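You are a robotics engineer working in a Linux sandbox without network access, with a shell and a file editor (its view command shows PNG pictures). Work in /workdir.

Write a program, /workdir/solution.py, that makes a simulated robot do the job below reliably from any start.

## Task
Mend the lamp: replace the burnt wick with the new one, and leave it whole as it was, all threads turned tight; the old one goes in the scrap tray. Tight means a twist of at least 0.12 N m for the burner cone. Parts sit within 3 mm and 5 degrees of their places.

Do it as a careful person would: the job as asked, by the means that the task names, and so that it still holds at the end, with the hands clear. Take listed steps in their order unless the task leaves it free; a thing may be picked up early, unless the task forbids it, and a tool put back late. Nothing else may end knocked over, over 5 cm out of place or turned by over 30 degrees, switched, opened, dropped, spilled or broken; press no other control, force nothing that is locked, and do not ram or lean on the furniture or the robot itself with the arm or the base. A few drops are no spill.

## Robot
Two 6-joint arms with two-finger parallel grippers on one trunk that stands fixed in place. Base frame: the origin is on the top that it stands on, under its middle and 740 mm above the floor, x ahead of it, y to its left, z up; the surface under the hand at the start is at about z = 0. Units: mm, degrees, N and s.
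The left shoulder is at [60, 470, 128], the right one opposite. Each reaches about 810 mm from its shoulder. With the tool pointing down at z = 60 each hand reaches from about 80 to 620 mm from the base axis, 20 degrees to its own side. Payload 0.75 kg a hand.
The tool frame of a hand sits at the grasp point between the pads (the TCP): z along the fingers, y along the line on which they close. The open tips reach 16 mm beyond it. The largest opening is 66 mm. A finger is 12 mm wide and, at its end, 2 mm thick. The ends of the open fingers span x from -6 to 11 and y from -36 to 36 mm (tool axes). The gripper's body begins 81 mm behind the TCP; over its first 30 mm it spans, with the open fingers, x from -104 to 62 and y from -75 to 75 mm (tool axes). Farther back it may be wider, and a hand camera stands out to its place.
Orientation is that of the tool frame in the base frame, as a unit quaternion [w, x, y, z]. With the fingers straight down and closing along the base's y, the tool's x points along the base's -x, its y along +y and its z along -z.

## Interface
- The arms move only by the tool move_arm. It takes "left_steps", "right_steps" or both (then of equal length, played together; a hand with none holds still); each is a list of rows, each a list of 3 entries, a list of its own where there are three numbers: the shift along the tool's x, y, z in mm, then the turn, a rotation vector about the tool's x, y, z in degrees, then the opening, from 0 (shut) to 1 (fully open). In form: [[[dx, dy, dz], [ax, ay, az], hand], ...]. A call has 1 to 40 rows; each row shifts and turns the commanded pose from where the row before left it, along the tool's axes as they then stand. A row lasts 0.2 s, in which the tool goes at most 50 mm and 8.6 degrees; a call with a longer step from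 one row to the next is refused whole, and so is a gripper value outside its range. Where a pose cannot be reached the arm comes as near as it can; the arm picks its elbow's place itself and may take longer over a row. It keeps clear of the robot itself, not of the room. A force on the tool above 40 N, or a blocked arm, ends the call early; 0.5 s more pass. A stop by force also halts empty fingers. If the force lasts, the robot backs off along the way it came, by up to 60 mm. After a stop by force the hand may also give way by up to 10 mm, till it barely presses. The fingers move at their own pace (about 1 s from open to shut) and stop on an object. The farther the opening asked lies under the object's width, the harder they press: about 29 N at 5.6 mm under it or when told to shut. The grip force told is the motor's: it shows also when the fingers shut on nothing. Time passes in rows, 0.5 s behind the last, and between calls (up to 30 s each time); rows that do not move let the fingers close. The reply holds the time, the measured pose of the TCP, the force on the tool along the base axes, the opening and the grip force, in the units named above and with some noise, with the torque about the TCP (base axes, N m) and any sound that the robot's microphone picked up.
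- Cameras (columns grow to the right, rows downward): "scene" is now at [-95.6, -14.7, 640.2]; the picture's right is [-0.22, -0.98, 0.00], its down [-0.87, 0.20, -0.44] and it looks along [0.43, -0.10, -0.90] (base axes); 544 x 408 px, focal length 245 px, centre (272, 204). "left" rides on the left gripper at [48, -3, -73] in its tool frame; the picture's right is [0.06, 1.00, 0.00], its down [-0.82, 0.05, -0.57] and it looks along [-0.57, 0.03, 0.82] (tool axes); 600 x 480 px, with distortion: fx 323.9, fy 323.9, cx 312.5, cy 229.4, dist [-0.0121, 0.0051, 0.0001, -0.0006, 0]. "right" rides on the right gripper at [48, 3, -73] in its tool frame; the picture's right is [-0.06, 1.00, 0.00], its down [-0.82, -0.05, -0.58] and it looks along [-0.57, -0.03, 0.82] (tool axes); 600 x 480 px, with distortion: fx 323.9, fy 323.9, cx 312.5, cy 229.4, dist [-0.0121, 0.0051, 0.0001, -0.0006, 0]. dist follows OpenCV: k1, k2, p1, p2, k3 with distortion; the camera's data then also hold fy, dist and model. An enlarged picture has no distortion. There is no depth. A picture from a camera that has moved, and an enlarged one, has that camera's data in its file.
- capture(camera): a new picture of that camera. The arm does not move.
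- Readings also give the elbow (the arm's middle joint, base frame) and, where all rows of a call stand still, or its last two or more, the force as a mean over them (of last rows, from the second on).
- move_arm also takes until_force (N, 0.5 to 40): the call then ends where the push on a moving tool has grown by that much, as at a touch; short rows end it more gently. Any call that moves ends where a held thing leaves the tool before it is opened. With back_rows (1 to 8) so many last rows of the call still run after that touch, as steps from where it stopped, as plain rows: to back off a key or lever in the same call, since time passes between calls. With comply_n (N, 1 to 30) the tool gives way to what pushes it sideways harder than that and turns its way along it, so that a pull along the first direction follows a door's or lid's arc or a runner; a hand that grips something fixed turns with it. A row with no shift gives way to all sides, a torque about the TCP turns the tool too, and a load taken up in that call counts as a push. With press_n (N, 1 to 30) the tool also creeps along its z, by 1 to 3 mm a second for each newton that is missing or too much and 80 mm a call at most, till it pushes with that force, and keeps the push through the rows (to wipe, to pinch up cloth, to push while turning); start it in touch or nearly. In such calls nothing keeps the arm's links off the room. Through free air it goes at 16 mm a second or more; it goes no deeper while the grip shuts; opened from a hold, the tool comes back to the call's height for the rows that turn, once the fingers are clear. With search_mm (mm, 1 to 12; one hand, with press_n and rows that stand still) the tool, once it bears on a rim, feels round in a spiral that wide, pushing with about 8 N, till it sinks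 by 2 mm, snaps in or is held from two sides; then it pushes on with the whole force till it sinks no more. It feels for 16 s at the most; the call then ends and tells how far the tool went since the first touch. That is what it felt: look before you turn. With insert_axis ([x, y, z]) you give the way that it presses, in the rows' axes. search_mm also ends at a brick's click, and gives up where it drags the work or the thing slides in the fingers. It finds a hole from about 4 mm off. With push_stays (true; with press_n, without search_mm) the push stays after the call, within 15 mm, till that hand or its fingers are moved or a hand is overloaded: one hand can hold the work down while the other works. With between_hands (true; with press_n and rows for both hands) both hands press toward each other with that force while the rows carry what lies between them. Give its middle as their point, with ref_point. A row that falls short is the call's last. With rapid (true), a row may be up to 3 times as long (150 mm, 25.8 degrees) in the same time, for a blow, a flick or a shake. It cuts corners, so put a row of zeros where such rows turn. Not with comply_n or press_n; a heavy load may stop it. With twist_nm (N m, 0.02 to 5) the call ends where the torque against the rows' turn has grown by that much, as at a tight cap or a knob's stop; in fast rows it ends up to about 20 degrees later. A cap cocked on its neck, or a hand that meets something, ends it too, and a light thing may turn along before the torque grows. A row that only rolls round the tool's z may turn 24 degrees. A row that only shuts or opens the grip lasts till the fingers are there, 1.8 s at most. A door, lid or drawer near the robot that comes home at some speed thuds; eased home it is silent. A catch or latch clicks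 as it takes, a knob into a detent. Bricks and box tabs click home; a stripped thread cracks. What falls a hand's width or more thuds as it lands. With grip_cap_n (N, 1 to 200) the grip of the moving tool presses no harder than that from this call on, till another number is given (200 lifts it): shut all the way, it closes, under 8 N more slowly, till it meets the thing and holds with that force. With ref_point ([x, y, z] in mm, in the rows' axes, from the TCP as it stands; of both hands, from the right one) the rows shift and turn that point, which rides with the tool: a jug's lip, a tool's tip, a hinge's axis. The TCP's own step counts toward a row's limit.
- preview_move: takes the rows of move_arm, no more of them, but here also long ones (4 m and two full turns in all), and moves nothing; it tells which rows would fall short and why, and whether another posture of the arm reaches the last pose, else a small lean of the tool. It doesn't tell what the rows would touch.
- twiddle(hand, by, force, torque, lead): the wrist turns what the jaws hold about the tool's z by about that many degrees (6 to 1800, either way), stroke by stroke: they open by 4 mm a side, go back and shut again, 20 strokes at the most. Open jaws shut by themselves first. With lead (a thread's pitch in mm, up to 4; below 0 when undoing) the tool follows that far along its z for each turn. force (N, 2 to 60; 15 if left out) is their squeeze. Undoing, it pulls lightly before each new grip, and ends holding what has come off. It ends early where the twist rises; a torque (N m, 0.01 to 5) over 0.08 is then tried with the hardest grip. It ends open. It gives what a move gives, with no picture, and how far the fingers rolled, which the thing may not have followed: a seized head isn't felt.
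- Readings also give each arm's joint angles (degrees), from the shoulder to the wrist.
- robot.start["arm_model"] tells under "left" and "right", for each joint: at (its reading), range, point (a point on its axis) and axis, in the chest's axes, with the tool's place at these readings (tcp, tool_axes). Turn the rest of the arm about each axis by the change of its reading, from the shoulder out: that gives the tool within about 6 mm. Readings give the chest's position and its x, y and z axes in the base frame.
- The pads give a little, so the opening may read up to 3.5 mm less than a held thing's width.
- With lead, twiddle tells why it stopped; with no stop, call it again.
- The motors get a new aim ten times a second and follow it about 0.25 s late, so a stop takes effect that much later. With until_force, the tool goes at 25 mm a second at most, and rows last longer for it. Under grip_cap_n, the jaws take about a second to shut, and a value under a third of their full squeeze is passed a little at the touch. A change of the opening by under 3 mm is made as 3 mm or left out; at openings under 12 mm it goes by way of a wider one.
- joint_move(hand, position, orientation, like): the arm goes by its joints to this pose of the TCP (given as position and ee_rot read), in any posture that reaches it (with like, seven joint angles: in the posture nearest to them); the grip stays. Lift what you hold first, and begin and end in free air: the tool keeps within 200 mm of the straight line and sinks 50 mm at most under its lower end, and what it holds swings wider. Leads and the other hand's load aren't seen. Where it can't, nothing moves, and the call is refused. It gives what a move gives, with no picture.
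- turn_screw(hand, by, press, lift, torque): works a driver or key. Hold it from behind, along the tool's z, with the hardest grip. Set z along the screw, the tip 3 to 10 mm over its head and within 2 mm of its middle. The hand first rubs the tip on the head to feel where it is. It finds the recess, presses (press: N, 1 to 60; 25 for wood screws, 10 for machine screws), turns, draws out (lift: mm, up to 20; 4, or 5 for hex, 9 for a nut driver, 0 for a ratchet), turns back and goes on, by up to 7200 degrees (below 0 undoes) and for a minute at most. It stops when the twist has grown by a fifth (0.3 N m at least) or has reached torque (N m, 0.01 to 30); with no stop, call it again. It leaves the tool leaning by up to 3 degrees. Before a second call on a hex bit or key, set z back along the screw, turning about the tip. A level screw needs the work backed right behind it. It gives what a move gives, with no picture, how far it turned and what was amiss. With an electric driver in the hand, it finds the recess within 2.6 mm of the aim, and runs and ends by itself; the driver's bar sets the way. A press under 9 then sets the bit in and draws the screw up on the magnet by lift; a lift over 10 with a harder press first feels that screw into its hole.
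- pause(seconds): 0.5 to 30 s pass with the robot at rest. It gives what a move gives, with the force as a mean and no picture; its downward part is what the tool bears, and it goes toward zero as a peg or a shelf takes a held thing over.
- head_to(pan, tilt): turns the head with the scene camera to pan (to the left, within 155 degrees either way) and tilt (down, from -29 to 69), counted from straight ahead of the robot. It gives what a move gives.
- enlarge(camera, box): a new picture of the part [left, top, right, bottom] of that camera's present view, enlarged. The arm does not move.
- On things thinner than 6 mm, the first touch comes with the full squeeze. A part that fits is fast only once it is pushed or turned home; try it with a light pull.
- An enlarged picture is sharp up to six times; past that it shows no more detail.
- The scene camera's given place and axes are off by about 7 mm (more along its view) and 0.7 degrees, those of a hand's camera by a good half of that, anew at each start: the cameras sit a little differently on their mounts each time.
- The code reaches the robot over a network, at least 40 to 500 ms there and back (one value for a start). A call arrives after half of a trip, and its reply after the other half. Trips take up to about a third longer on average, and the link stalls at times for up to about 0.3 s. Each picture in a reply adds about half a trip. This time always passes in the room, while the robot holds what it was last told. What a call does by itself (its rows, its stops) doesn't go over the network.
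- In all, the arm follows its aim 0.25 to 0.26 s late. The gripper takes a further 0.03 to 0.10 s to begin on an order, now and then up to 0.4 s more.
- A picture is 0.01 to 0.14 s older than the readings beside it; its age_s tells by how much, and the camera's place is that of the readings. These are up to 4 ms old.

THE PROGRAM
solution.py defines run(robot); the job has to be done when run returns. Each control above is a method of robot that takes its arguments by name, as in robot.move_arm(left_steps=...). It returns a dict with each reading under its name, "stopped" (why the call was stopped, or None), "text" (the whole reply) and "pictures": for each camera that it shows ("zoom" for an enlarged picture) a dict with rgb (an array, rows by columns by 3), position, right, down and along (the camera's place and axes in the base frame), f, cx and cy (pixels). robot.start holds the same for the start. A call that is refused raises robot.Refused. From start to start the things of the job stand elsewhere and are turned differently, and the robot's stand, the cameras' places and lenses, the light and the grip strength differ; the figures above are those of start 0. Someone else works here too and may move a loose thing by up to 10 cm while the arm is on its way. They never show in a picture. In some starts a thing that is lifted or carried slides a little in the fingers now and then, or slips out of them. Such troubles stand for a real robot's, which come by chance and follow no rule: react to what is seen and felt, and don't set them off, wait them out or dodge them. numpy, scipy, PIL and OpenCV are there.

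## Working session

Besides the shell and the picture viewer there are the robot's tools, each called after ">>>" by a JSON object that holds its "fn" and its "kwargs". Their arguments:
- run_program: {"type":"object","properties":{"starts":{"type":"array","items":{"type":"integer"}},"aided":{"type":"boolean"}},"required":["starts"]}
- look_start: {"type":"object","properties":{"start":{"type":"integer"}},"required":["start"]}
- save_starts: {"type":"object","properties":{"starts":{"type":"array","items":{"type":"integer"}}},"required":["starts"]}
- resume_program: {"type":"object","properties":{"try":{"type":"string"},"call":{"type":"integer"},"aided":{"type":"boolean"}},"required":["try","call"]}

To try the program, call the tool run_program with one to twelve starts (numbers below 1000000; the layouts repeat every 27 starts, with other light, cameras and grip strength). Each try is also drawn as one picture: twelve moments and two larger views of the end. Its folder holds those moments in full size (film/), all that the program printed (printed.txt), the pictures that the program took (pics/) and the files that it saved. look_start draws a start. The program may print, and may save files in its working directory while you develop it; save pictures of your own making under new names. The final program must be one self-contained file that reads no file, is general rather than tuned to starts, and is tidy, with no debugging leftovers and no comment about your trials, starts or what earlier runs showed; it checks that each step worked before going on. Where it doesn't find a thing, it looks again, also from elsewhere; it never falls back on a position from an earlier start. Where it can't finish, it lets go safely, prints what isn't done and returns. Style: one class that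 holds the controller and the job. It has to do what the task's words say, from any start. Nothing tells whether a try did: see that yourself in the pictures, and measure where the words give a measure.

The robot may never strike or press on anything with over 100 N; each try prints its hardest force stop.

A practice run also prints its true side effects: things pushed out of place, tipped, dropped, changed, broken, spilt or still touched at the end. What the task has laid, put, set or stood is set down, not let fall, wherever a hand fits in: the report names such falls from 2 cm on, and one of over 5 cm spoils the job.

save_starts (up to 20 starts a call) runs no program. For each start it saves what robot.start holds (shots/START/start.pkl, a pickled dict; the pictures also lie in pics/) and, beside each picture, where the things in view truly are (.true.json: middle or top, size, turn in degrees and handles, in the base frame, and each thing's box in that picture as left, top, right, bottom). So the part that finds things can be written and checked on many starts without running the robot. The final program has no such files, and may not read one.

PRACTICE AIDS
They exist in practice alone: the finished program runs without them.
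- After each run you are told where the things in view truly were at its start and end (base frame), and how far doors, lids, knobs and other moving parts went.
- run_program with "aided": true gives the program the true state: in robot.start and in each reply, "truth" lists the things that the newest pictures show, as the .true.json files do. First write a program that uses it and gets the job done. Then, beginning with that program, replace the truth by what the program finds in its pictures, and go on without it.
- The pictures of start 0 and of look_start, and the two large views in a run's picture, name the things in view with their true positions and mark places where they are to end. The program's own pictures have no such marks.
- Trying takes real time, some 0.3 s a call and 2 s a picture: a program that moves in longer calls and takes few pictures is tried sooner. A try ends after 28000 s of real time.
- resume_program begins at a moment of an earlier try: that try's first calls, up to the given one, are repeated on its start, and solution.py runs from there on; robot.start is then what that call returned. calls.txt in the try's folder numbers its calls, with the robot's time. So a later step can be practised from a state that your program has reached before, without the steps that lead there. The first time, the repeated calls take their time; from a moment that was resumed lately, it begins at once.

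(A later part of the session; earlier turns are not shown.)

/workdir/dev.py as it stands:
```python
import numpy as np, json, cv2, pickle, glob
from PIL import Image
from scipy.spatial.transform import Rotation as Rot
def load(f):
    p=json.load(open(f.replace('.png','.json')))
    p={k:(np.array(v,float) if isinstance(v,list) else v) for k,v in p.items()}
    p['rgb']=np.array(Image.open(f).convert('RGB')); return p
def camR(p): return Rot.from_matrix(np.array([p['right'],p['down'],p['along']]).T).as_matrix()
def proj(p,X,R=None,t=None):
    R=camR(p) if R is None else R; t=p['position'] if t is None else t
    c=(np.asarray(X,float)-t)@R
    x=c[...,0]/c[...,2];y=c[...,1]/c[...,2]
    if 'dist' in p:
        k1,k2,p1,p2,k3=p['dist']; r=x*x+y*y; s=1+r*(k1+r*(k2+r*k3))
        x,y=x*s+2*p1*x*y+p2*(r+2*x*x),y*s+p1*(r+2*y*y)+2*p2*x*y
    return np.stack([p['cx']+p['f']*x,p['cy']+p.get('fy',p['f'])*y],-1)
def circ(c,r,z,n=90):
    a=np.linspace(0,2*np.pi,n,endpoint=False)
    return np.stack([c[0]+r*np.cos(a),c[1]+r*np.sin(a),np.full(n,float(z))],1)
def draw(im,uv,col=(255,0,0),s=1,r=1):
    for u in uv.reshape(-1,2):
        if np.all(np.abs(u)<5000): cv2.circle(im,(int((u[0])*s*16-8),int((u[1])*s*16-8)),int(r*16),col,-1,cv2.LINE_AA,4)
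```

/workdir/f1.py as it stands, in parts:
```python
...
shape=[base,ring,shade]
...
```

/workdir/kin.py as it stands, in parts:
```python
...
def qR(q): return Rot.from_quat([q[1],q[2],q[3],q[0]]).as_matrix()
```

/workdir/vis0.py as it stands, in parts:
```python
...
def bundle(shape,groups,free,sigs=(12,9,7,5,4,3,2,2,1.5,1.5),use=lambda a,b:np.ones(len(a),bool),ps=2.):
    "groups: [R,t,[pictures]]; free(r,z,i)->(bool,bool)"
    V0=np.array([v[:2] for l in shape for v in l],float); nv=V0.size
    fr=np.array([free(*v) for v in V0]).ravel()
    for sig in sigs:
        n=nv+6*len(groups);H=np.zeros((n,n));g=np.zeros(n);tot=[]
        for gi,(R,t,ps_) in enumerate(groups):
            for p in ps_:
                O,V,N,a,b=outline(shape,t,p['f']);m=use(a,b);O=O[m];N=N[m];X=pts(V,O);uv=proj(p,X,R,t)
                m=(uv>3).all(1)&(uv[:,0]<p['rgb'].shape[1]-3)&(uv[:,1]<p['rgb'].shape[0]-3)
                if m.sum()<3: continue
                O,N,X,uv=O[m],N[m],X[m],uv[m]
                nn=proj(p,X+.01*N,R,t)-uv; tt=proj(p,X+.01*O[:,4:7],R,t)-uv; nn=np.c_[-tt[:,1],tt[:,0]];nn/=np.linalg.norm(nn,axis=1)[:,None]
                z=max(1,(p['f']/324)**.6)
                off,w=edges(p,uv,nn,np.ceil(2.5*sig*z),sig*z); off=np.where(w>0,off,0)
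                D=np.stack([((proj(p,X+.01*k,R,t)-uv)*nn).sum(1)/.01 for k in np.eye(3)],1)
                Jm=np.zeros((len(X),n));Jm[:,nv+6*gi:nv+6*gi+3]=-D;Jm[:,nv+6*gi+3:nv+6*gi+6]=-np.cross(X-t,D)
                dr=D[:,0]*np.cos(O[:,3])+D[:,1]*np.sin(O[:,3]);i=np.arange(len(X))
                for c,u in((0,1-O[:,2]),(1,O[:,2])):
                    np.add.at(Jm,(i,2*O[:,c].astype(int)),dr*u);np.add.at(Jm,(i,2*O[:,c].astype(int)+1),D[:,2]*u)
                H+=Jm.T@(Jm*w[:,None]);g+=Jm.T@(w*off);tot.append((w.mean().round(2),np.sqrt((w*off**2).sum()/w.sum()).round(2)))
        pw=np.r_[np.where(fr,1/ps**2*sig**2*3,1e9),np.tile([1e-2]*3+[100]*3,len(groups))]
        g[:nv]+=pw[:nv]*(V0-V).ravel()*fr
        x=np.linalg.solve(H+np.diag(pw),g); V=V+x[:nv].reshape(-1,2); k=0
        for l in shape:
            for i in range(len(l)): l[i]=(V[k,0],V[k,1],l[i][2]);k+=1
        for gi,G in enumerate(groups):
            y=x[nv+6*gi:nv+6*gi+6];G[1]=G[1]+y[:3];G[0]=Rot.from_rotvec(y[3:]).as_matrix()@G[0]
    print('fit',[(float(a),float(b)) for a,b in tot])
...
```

View /workdir/pics/a.png

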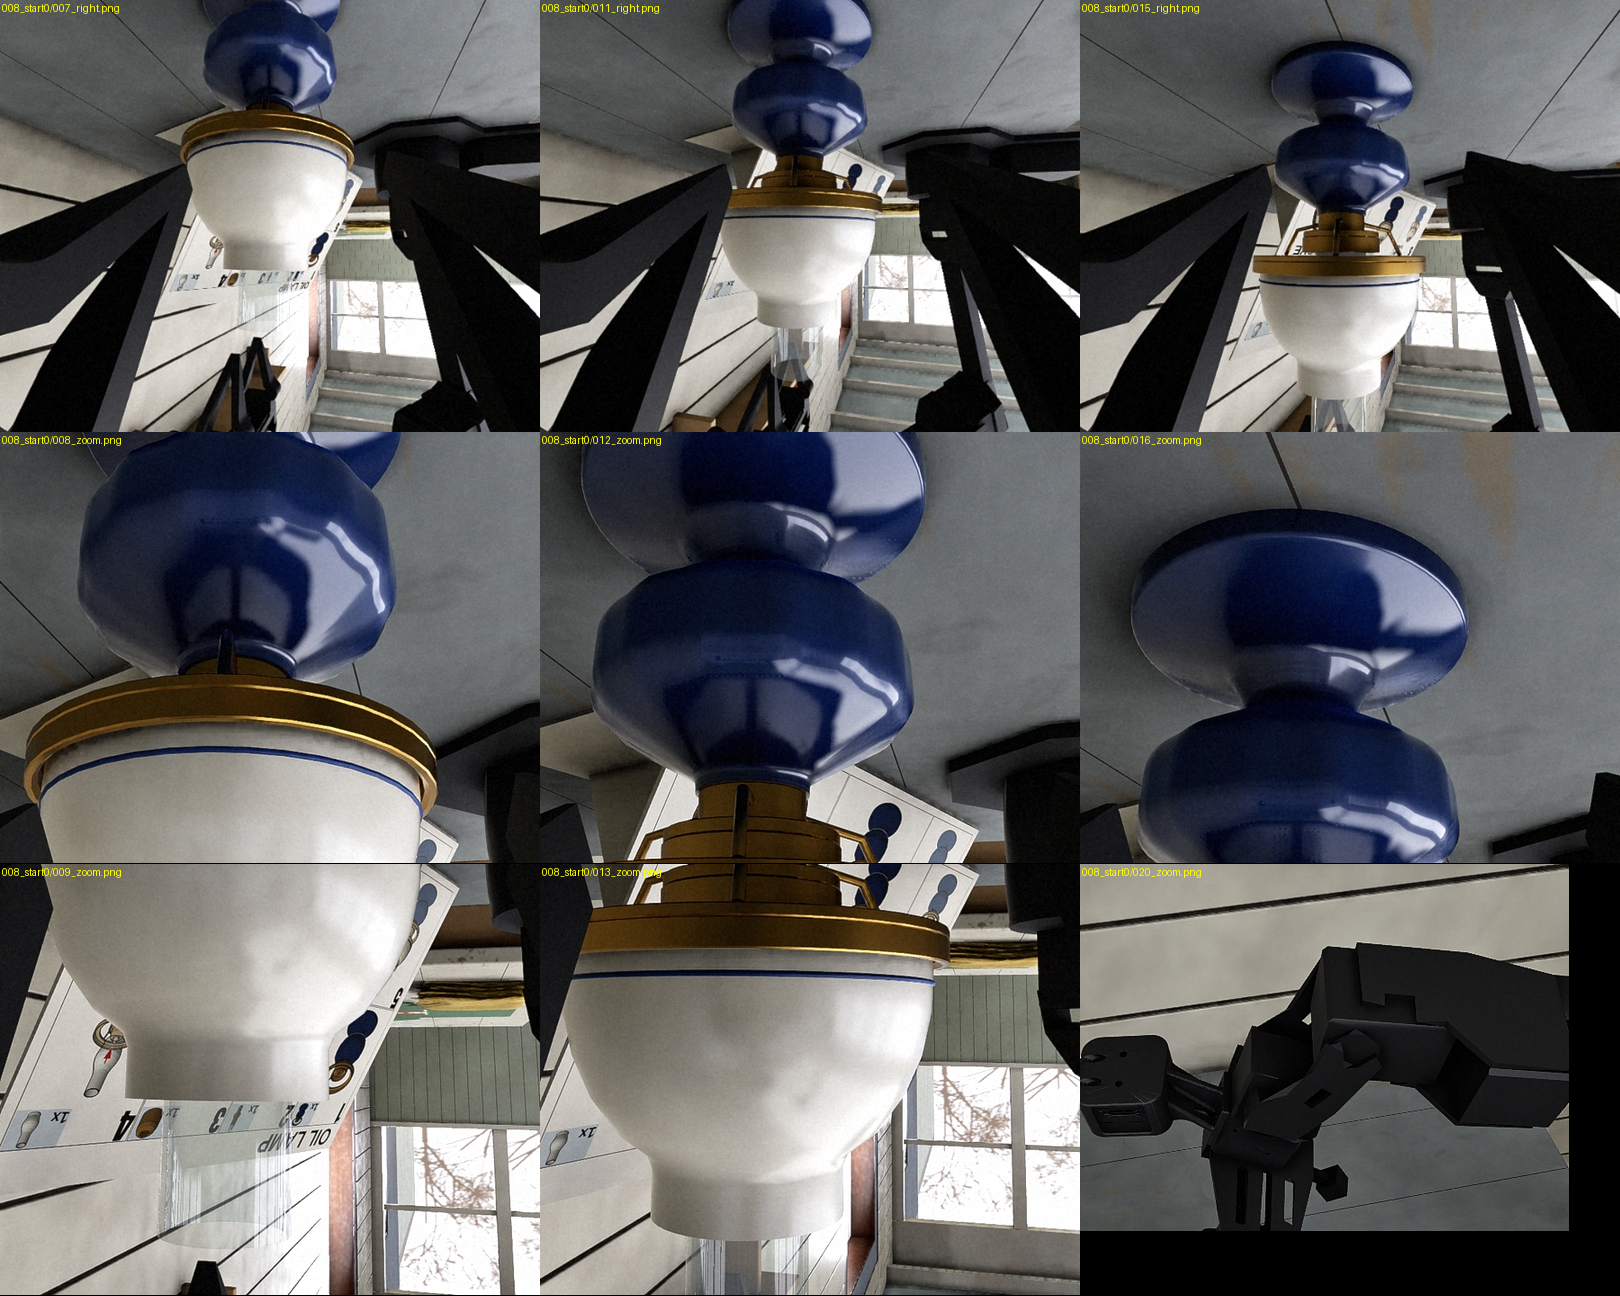

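```bash
cd /workdir; cat >> vis0.py <<'E'
def tile(ims,cols,out='pics/a.png',s=1):
    h=max(i.shape[0] for i in ims);w=max(i.shape[1] for i in ims);rows=-(-len(ims)//cols);M=np.zeros((h*rows,w*cols,3),np.uint8)
    for k,i in enumerate(ims): M[k//cols*h:k//cols*h+i.shape[0],k%cols*w:k%cols*w+i.shape[1]]=i
    if s!=1:M=cv2.resize(M,None,fx=s,fy=s,interpolation=cv2.INTER_AREA)
    Image.fromarray(M).save(out)
E
sed -i 's/free(\*v) for v in V0/free(*v.round(2)) for v in V0/' vis0.py
sed -i 's/^Image.fromarray.*/tile(ims,3,s=.85)/; s/base=\[(0,0,..),(47,0,.b.),(47,5,.b.),(40,10,.b.)/base=[(0,0,""),(50,0,"b"),(50,6,"b"),(43,10,"b")/; s/(27.5,191,.w.),(27.5,203,.w.),(25,203,.w2.),(25,191,.d.)/(26.5,189,"w"),(26.5,203,"w"),(24,203,"w2"),(24,191,"d")/; s/(31,187,.w.)/(30,185,"w")/' f1.py; python3 f1.py
```

```text
fit [(0.55, 1.22), (0.48, 1.15), (0.41, 1.22), (0.51, 1.16), (0.59, 0.9), (0.6, 0.91), (0.5, 1.06)]
fit [(0.47, 0.68), (0.49, 0.99), (0.45, 1.54), (0.48, 0.56), (0.53, 0.79), (0.52, 0.66), (0.46, 0.59), (0.54, 0.82), (0.51, 0.79), (0.55, 0.55), (0.52, 0.77), (0.63, 0.8), (0.48, 0.62), (0.5, 0.67), (0.42, 0.69)]
[(0.0, 0.0, ''), (51.9, -0.0, 'b'), (51.9, 6.3, 'b'), (43.3, 10.6, 'b'), (21.2, 18.6, 'b'), (16.7, 28.3, 'b'), (20.3, 37.9, 'b'), (40.4, 46.6, 'b'), (46.1, 53.9, 'b'), (45.3, 71.1, 'b'), (40.1, 78.6, 'b'), (17.7, 91.1, 'b'), (17.0, 94.2, 'b'), (16.7, 96.1, 'b'), (15.3, 104.4, 'y'), (25.7, 107.6, 'y'), (26.8, 122.0, 'y'), (-0.0, 120.1, 'y')]
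[(46.0, 124.0, ''), (57.0, 124.2, 'y'), (57.0, 134.0, 'y'), (55.3, 134.0, 'y'), (54.7, 127.0, 'y'), (46.0, 127.0, 'y'), (45.9, 124.1, 'y')]
[(54.3, 127.0, ''), (52.5, 139.6, 'w'), (51.1, 149.9, 'w'), (48.9, 159.0, 'w'), (44.0, 169.9, 'w'), (36.7, 179.7, 'w'), (28.5, 185.8, 'w'), (28.8, 189.7, 'w'), (26.3, 203.0, 'w'), (26.2, 203.0, 'w2'), (23.8, 191.0, 'd'), (0.0, 150.0, 'd')]
[-3.7 -4.5  0.1] [ 0.55 -2.9   0.93]
[ 0.2  4.4 -4. ] [ 0.18 -2.86  3.61]
[ 1.1  4.4 -3.7] [ 0.39 -2.46  5.01]
[ 1.4  3.7 -3.6] [ 0.46 -2.36  5.23]
[ 1.2 -4.4  0.4] [-1.87 -1.09 -1.14]
[-0.1 -4.5  2.7] [-1.59 -1.12 -1.94]
[-4.8 -6.7  1.3] [-2.04 -2.38 -2.98]
```

View /workdir/pics/a.png

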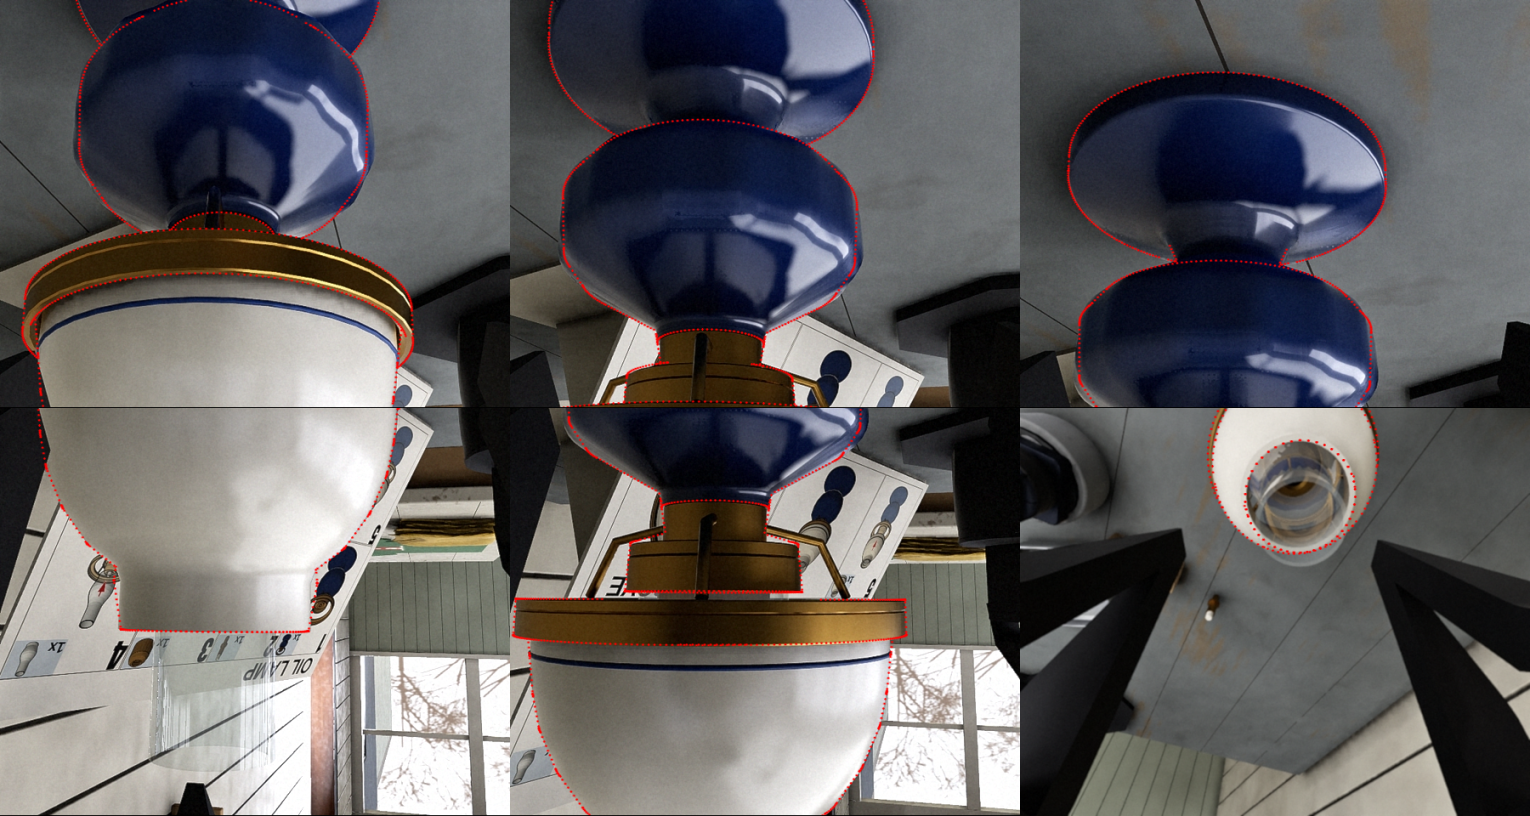

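```bash
cd /workdir; cat > f2.py <<'E'
from vis0 import *
from kin import qR
ims=[]
for s,h in((1,'left'),(5,'right'),(6,'right'),(16,'left')):
    d=pickle.load(open(f'shots/{s}/start.pkl','rb'));im=d['pictures'][h]['rgb']
    g=(255*(im/255.)**.55).astype(np.uint8)
    ims.append(g)
    ims.append(np.hstack([cv2.resize(g[120:240,150:225],None,fx=4,fy=4,interpolation=cv2.INTER_CUBIC),cv2.resize(g[120:240,395:470],None,fx=4,fy=4,interpolation=cv2.INTER_CUBIC)]))
tile(ims,4,s=.66)
for h in('left','right'):
    T=[];Rs=[]
    for s in range(40):
        d=pickle.load(open(f'shots/{s}/start.pkl','rb'));p=d['pictures'][h];R=qR(d[h+'_ee_rot'])
        T.append(R.T@(p['position']-d[h+'_position']));Rs.append(R.T@camR(p))
    print(h,np.mean(T,0).round(2),np.std(T,0).round(2),Rot.from_matrix(Rs).mean().as_matrix().T.round(4).tolist())
L=pickle.load(open('runs/007_start0/log.pkl','rb'))
T=[qR(a['left_ee_rot']).T@(b['pictures']['left']['position']-a['left_position']) for a,b in zip(L[1:],L[2:]) if b['tag']=='capture']
print(np.mean(T,0),np.std(T,0)); print(L[2])
E
python3 f2.py | cut -c1-900
```

```text
left [ 47.76  -2.97 -72.75] [0.51 0.43 0.19] [[0.0599, 0.9982, 0.0], [-0.8165, 0.049, -0.5752], [-0.5742, 0.0344, 0.818]]
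right [ 47.77   2.81 -73.12] [0.42 0.32 0.17] [[-0.0599, 0.9982, 0.0001], [-0.8164, -0.0489, -0.5754], [-0.5744, -0.0345, 0.8179]]
[ 48.00276472  -2.40033714 -72.71960719] [0.29251535 0.18500422 0.15903425]
{'stopped': None, 'text': 'taken', 'taken': '', 'truth': [{'name': 'blue lamp base', 'centre': [213.0, 139.0, 67.0], 'size': [114.0, 114.0, 134.0], 'yaw': -74.0, 'tilt': 0, 'foot_top_z': [0.0, 134.0]}, {'name': 'new wick', 'centre': [212.0, -83.0, 26.0], 'size': [17.0, 17.0, 52.0], 'yaw': 77.0, 'tilt': 0, 'foot_top_z': [0.0, 52.0]}, {'name': 'glass chimney', 'centre': [213.0, 139.0, 175.0], 'size': [58.0, 58.0, 125.0], 'yaw': -74.0, 'tilt': 0, 'foot_top_z': [112.0, 237.0]}, {'name': 'lamp shade', 'centre': [213.0, 139.0, 165.0], 'size': [104.0, 104.0, 76.0], 'yaw': -74.0, 'tilt': 0, 'foot_top_z': [127.0, 203.0]}, {'name': 'burner cone', 'centre': [213.0, 139.0, 128.0], 'size': [34.0, 34.0, 32.0], 'yaw': -74.0, 'tilt': 0, 'foot_top_z': [112.0, 144.0]}, {'name': 'scrap tray', 'top': [31.0, -156.0, 4.0], 'size': [124.0, 94.0], 'yaw': -64.0}, {'name': 'leaflet', 'centre': [300.0, 490.0, 133.
       [ 0.90771844,  0.41957982,  0.        ],
       [ 0.        ,  0.        , -1.        ]])), 'right': (array([ 300.6, -470. ,  326.4]), array([[-0.999966  , -0.00199196, -0.00800186],
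       [-0.00200796,  0.999996  ,  0.00199196],
       [ 0.00799786,  0.00200796, -0.999966  ]]))}, 'n': 2}
```

View /workdir/pics/a.png

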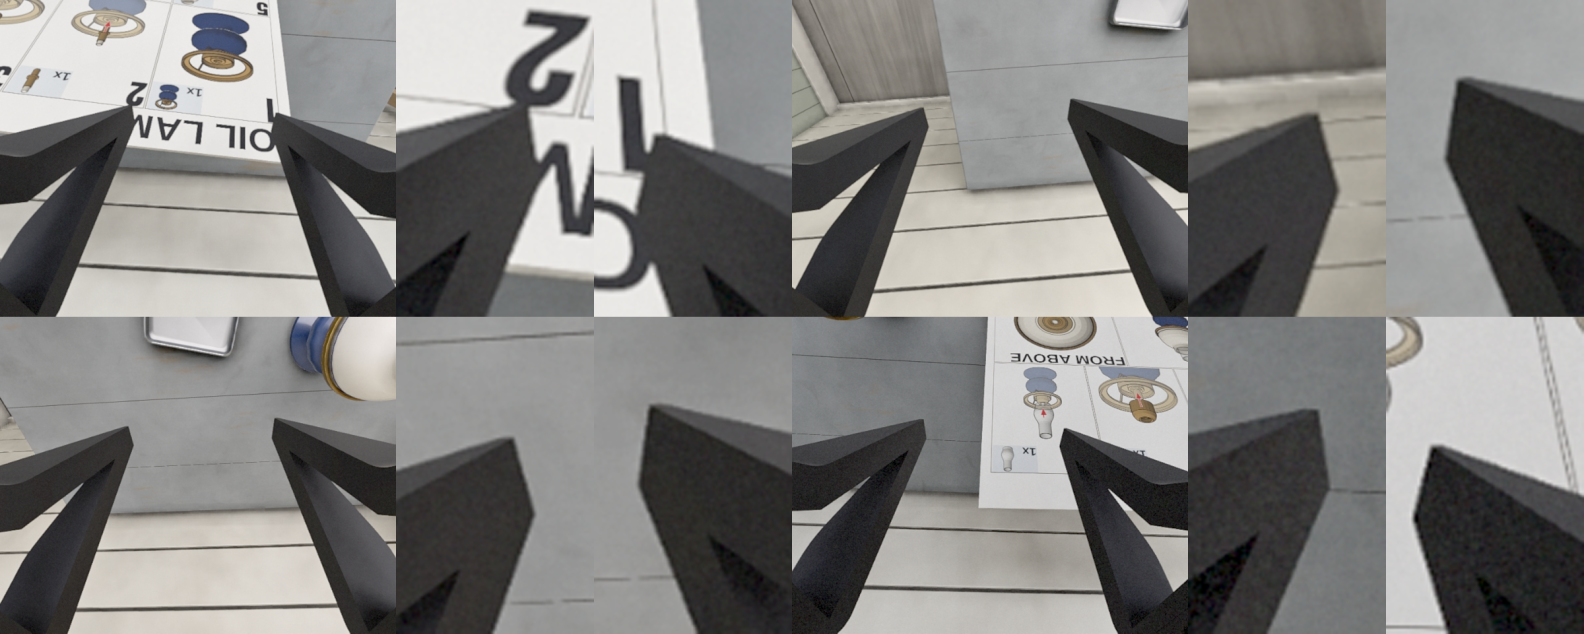

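```bash
cd /workdir; cat > f2.py <<'E'
from vis0 import *
from kin import qR
from scipy.optimize import least_squares
np.set_printoptions(precision=2,suppress=True,linewidth=190)
for st in(0,27):
    L=pickle.load(open(f'runs/007_start{st}/log.pkl','rb'));A=[];B=[]
    for a,b in zip(L[1:],L[2:]):
        if b['tag']=='capture':
            p=b['pictures']['left'];R=qR(a['left_ee_rot']);A.append(np.hstack([R,np.eye(3)]));B.append(p['position']-a['left_position'])
    A=np.vstack(A);B=np.hstack(B);x=np.linalg.lstsq(A,B,rcond=1e-3)[0];print(x,(A@x-B).reshape(-1,3).std(0))
    p=L[0]['pictures']['left'];print(' start',qR(L[0]['left_ee_rot']).T@(p['position']-L[0]['left_position']))
MR={h:np.array([[.0599*s,.9982,0],[-.8165,.049*s,-.5753],[-.5743,.0344*s,.818]]).T for h,s in(('left',1),('right',-1))}
MT={'left':np.array([47.8,-2.9,-72.9]),'right':np.array([47.8,2.9,-72.9])}
def lines(G,w=33):
    # G: tip x+, tip x-, tip z+, tip z-, slope of -x edge, outer edge dx,dy slopes, tip thickness
    out=[]
    for s in(1,-1):
        A=np.array([G[0],s*w,G[2]]);B=np.array([G[1],s*w,G[3]]);A2=A+[0,s*G[7],0]
        for a,b,u in((A,B,np.linspace(.2,.85,8)),(B,B+[-G[4]*45,0,-45],np.linspace(.06,1,25)),(A2,A2+[G[5]*30,s*G[6]*30,-30],np.linspace(.06,1,25))):
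            out.append(np.c_[a+u[:,None]*(b-a),np.tile((b-a)/np.linalg.norm(b-a),(len(u),1))])
    return np.vstack(out)
P=[]
for s in range(40):
    d=pickle.load(open(f'shots/{s}/start.pkl','rb'))
    for h in MR: P.append((h,d['pictures'][h]))
def back(h,p,uv,y):
    d=MR[h]@np.array([(uv[0]-p['cx'])/p['f'],(uv[1]-p['cy'])/p['f'],1]);return MT[h]+d*(y-MT[h][1])/d[1]
for uv,y in(((190,143),-33),((195,173),-33),((57,479),-33),((422,156),33),((414,186),33),((514,479),33)): print(back('left',P[0][1],uv,y))
for uv,y in(((206,183),-33),((213,211),-33),((131,479),-33),((432,168),33),((426,197),33),((545,479),33)): print(back('right',P[1][1],uv,y))
G=np.array([6,-6,16,16,.15,.25,.3,0.5]);X=np.zeros((80,6))
def uvn(G,x,h,p):
    O=lines(G);R=Rot.from_rotvec(np.radians(x[3:])).as_matrix()@MR[h];t=MT[h]+x[:3]
    uv=proj(p,O[:,:3],R,t);tt=proj(p,O[:,:3]+.01*O[:,3:],R,t)-uv;n=np.c_[-tt[:,1],tt[:,0]];return uv,n/np.linalg.norm(n,axis=1)[:,None]
def corners(p):
    g=cv2.GaussianBlur(p['rgb'].max(2),(0,0),1);m=cv2.morphologyEx((g<58).astype(np.uint8),cv2.MORPH_OPEN,np.ones((3,3)));return m
sg=np.r_[[1]*8,[1]*25,[-1]*25];sg=np.r_[sg,-sg]
def meas(p,uv,n,rad,sig):
    if 'l' not in p:p['l']=cv2.GaussianBlur(p['rgb'].astype(np.float32).mean(2),(0,0),.8)
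    s=np.arange(-rad,rad+.1,.5);pr=cv2.remap(p['l'],(uv[:,None]+n[:,None]*s[None,:,None]-.5).astype(np.float32),None,cv2.INTER_CUBIC,borderMode=cv2.BORDER_REPLICATE)
    g=np.gradient(pr,axis=1)*sg[:,None]; dark=np.where(sg[:,None]>0,np.roll(pr,6,1),np.roll(pr,-6,1))<62
    pk=np.zeros_like(g,bool);pk[:,1:-1]=(g[:,1:-1]>=g[:,2:])&(g[:,1:-1]>g[:,:-2])&(g[:,1:-1]>0)
    sc=pk*dark*np.abs(g)/(np.abs(g)+3)*np.exp(-s**2/2/sig**2); k=np.clip(sc.argmax(1),1,len(s)-2);i=np.arange(len(k))
    off=s[k]+.25*(g[i,k-1]-g[i,k+1])/np.minimum(g[i,k-1]+g[i,k+1]-2*g[i,k],-1e-6)
    return np.where(sc[i,k]>0,off,0),sc[i,k]
u,n=uvn(G,X[0],*P[0]); 
if (n[20]@[-1,0])*sg[20]<0: sg=-sg
for sig in(25,20,15,12,9,7,5,4,3,2,2,1.5,1,1,1):
    H=np.zeros((488,488));g=np.zeros(488);rs=[]
    for k,(h,p) in enumerate(P):
        uv,n=uvn(G,X[k],h,p);off,w=meas(p,uv,n,2.5*sig+4,sig)
        Jm=np.stack([((uvn(G+1e-3*e[:8],X[k]+1e-3*e[8:],h,p)[0]-uv)*n).sum(1)/1e-3 for e in np.eye(14)],1);ix=np.r_[:8,8+6*k:14+6*k]
        w=w/(sig/2)**2/3;H[np.ix_(ix,ix)]+=Jm.T@(Jm*w[:,None]);g[ix]+=Jm.T@(w*off);rs.append(np.median(np.abs(off)))
    pw=np.r_[1e-2,1e-2,1e-2,1e-2,1,1,1,1,np.tile([1/2.2**2]*3+[1/.25**2]*3,80)];g-=pw*np.r_[np.zeros(8),X.ravel()]
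    x=np.linalg.solve(H+np.diag(pw),g);G=G+x[:8];X+=x[8:].reshape(-1,6)
print(G.round(3).tolist(),'med res',np.percentile(rs,[50,90,100]),'mean',X.mean(0),'std',X.std(0));print(X[:4])
ims=[]
for k in(0,1,2):
    im=P[k][1]['rgb'].copy();draw(im,uvn(G,X[k],*P[k])[0]);ims.append(im)
tile(ims,3,s=.8)
E
python3 f2.py
```

```text
[ 47.97  -2.88 -72.96   0.46   0.3   -0.24] [0.15 0.16 0.16]
 start [ 47.48  -2.71 -72.63]
[ 47.73  -2.89 -72.96   0.69  -0.15  -0.14] [0.16 0.15 0.21]
 start [ 47.38  -2.96 -72.54]
[ 15.76 -33.     9.19]
[  7.17 -33.     9.29]
[ -4.84 -33.   -57.13]
[11.08 33.   21.48]
[ 0.78 33.   21.43]
[-12.6   33.   -53.49]
[  3.62 -33.    18.  ]
[ -6.28 -33.    17.38]
[-18.71 -33.   -51.6 ]
[ 9.06 33.    8.41]
[-0.47 33.    9.38]
[-10.43  33.   -55.4 ]
[9.055, -1.801, 16.701, 16.821, 0.166, 0.23, 0.345, -1.503] med res [0.12 0.19 0.24] mean [ 0.    0.06 -0.   -0.01  0.   -0.01] std [2.63 1.89 3.85 0.38 0.25 0.23]
[[-5.05  2.06  1.05 -0.11 -0.08 -0.09]
 [ 1.59 -1.89  2.13 -0.29  0.32  0.34]
 [ 0.64  1.32 -1.7  -0.01  0.08  0.25]
 [-2.16 -2.65  1.37  0.14 -0.03  0.37]]
```

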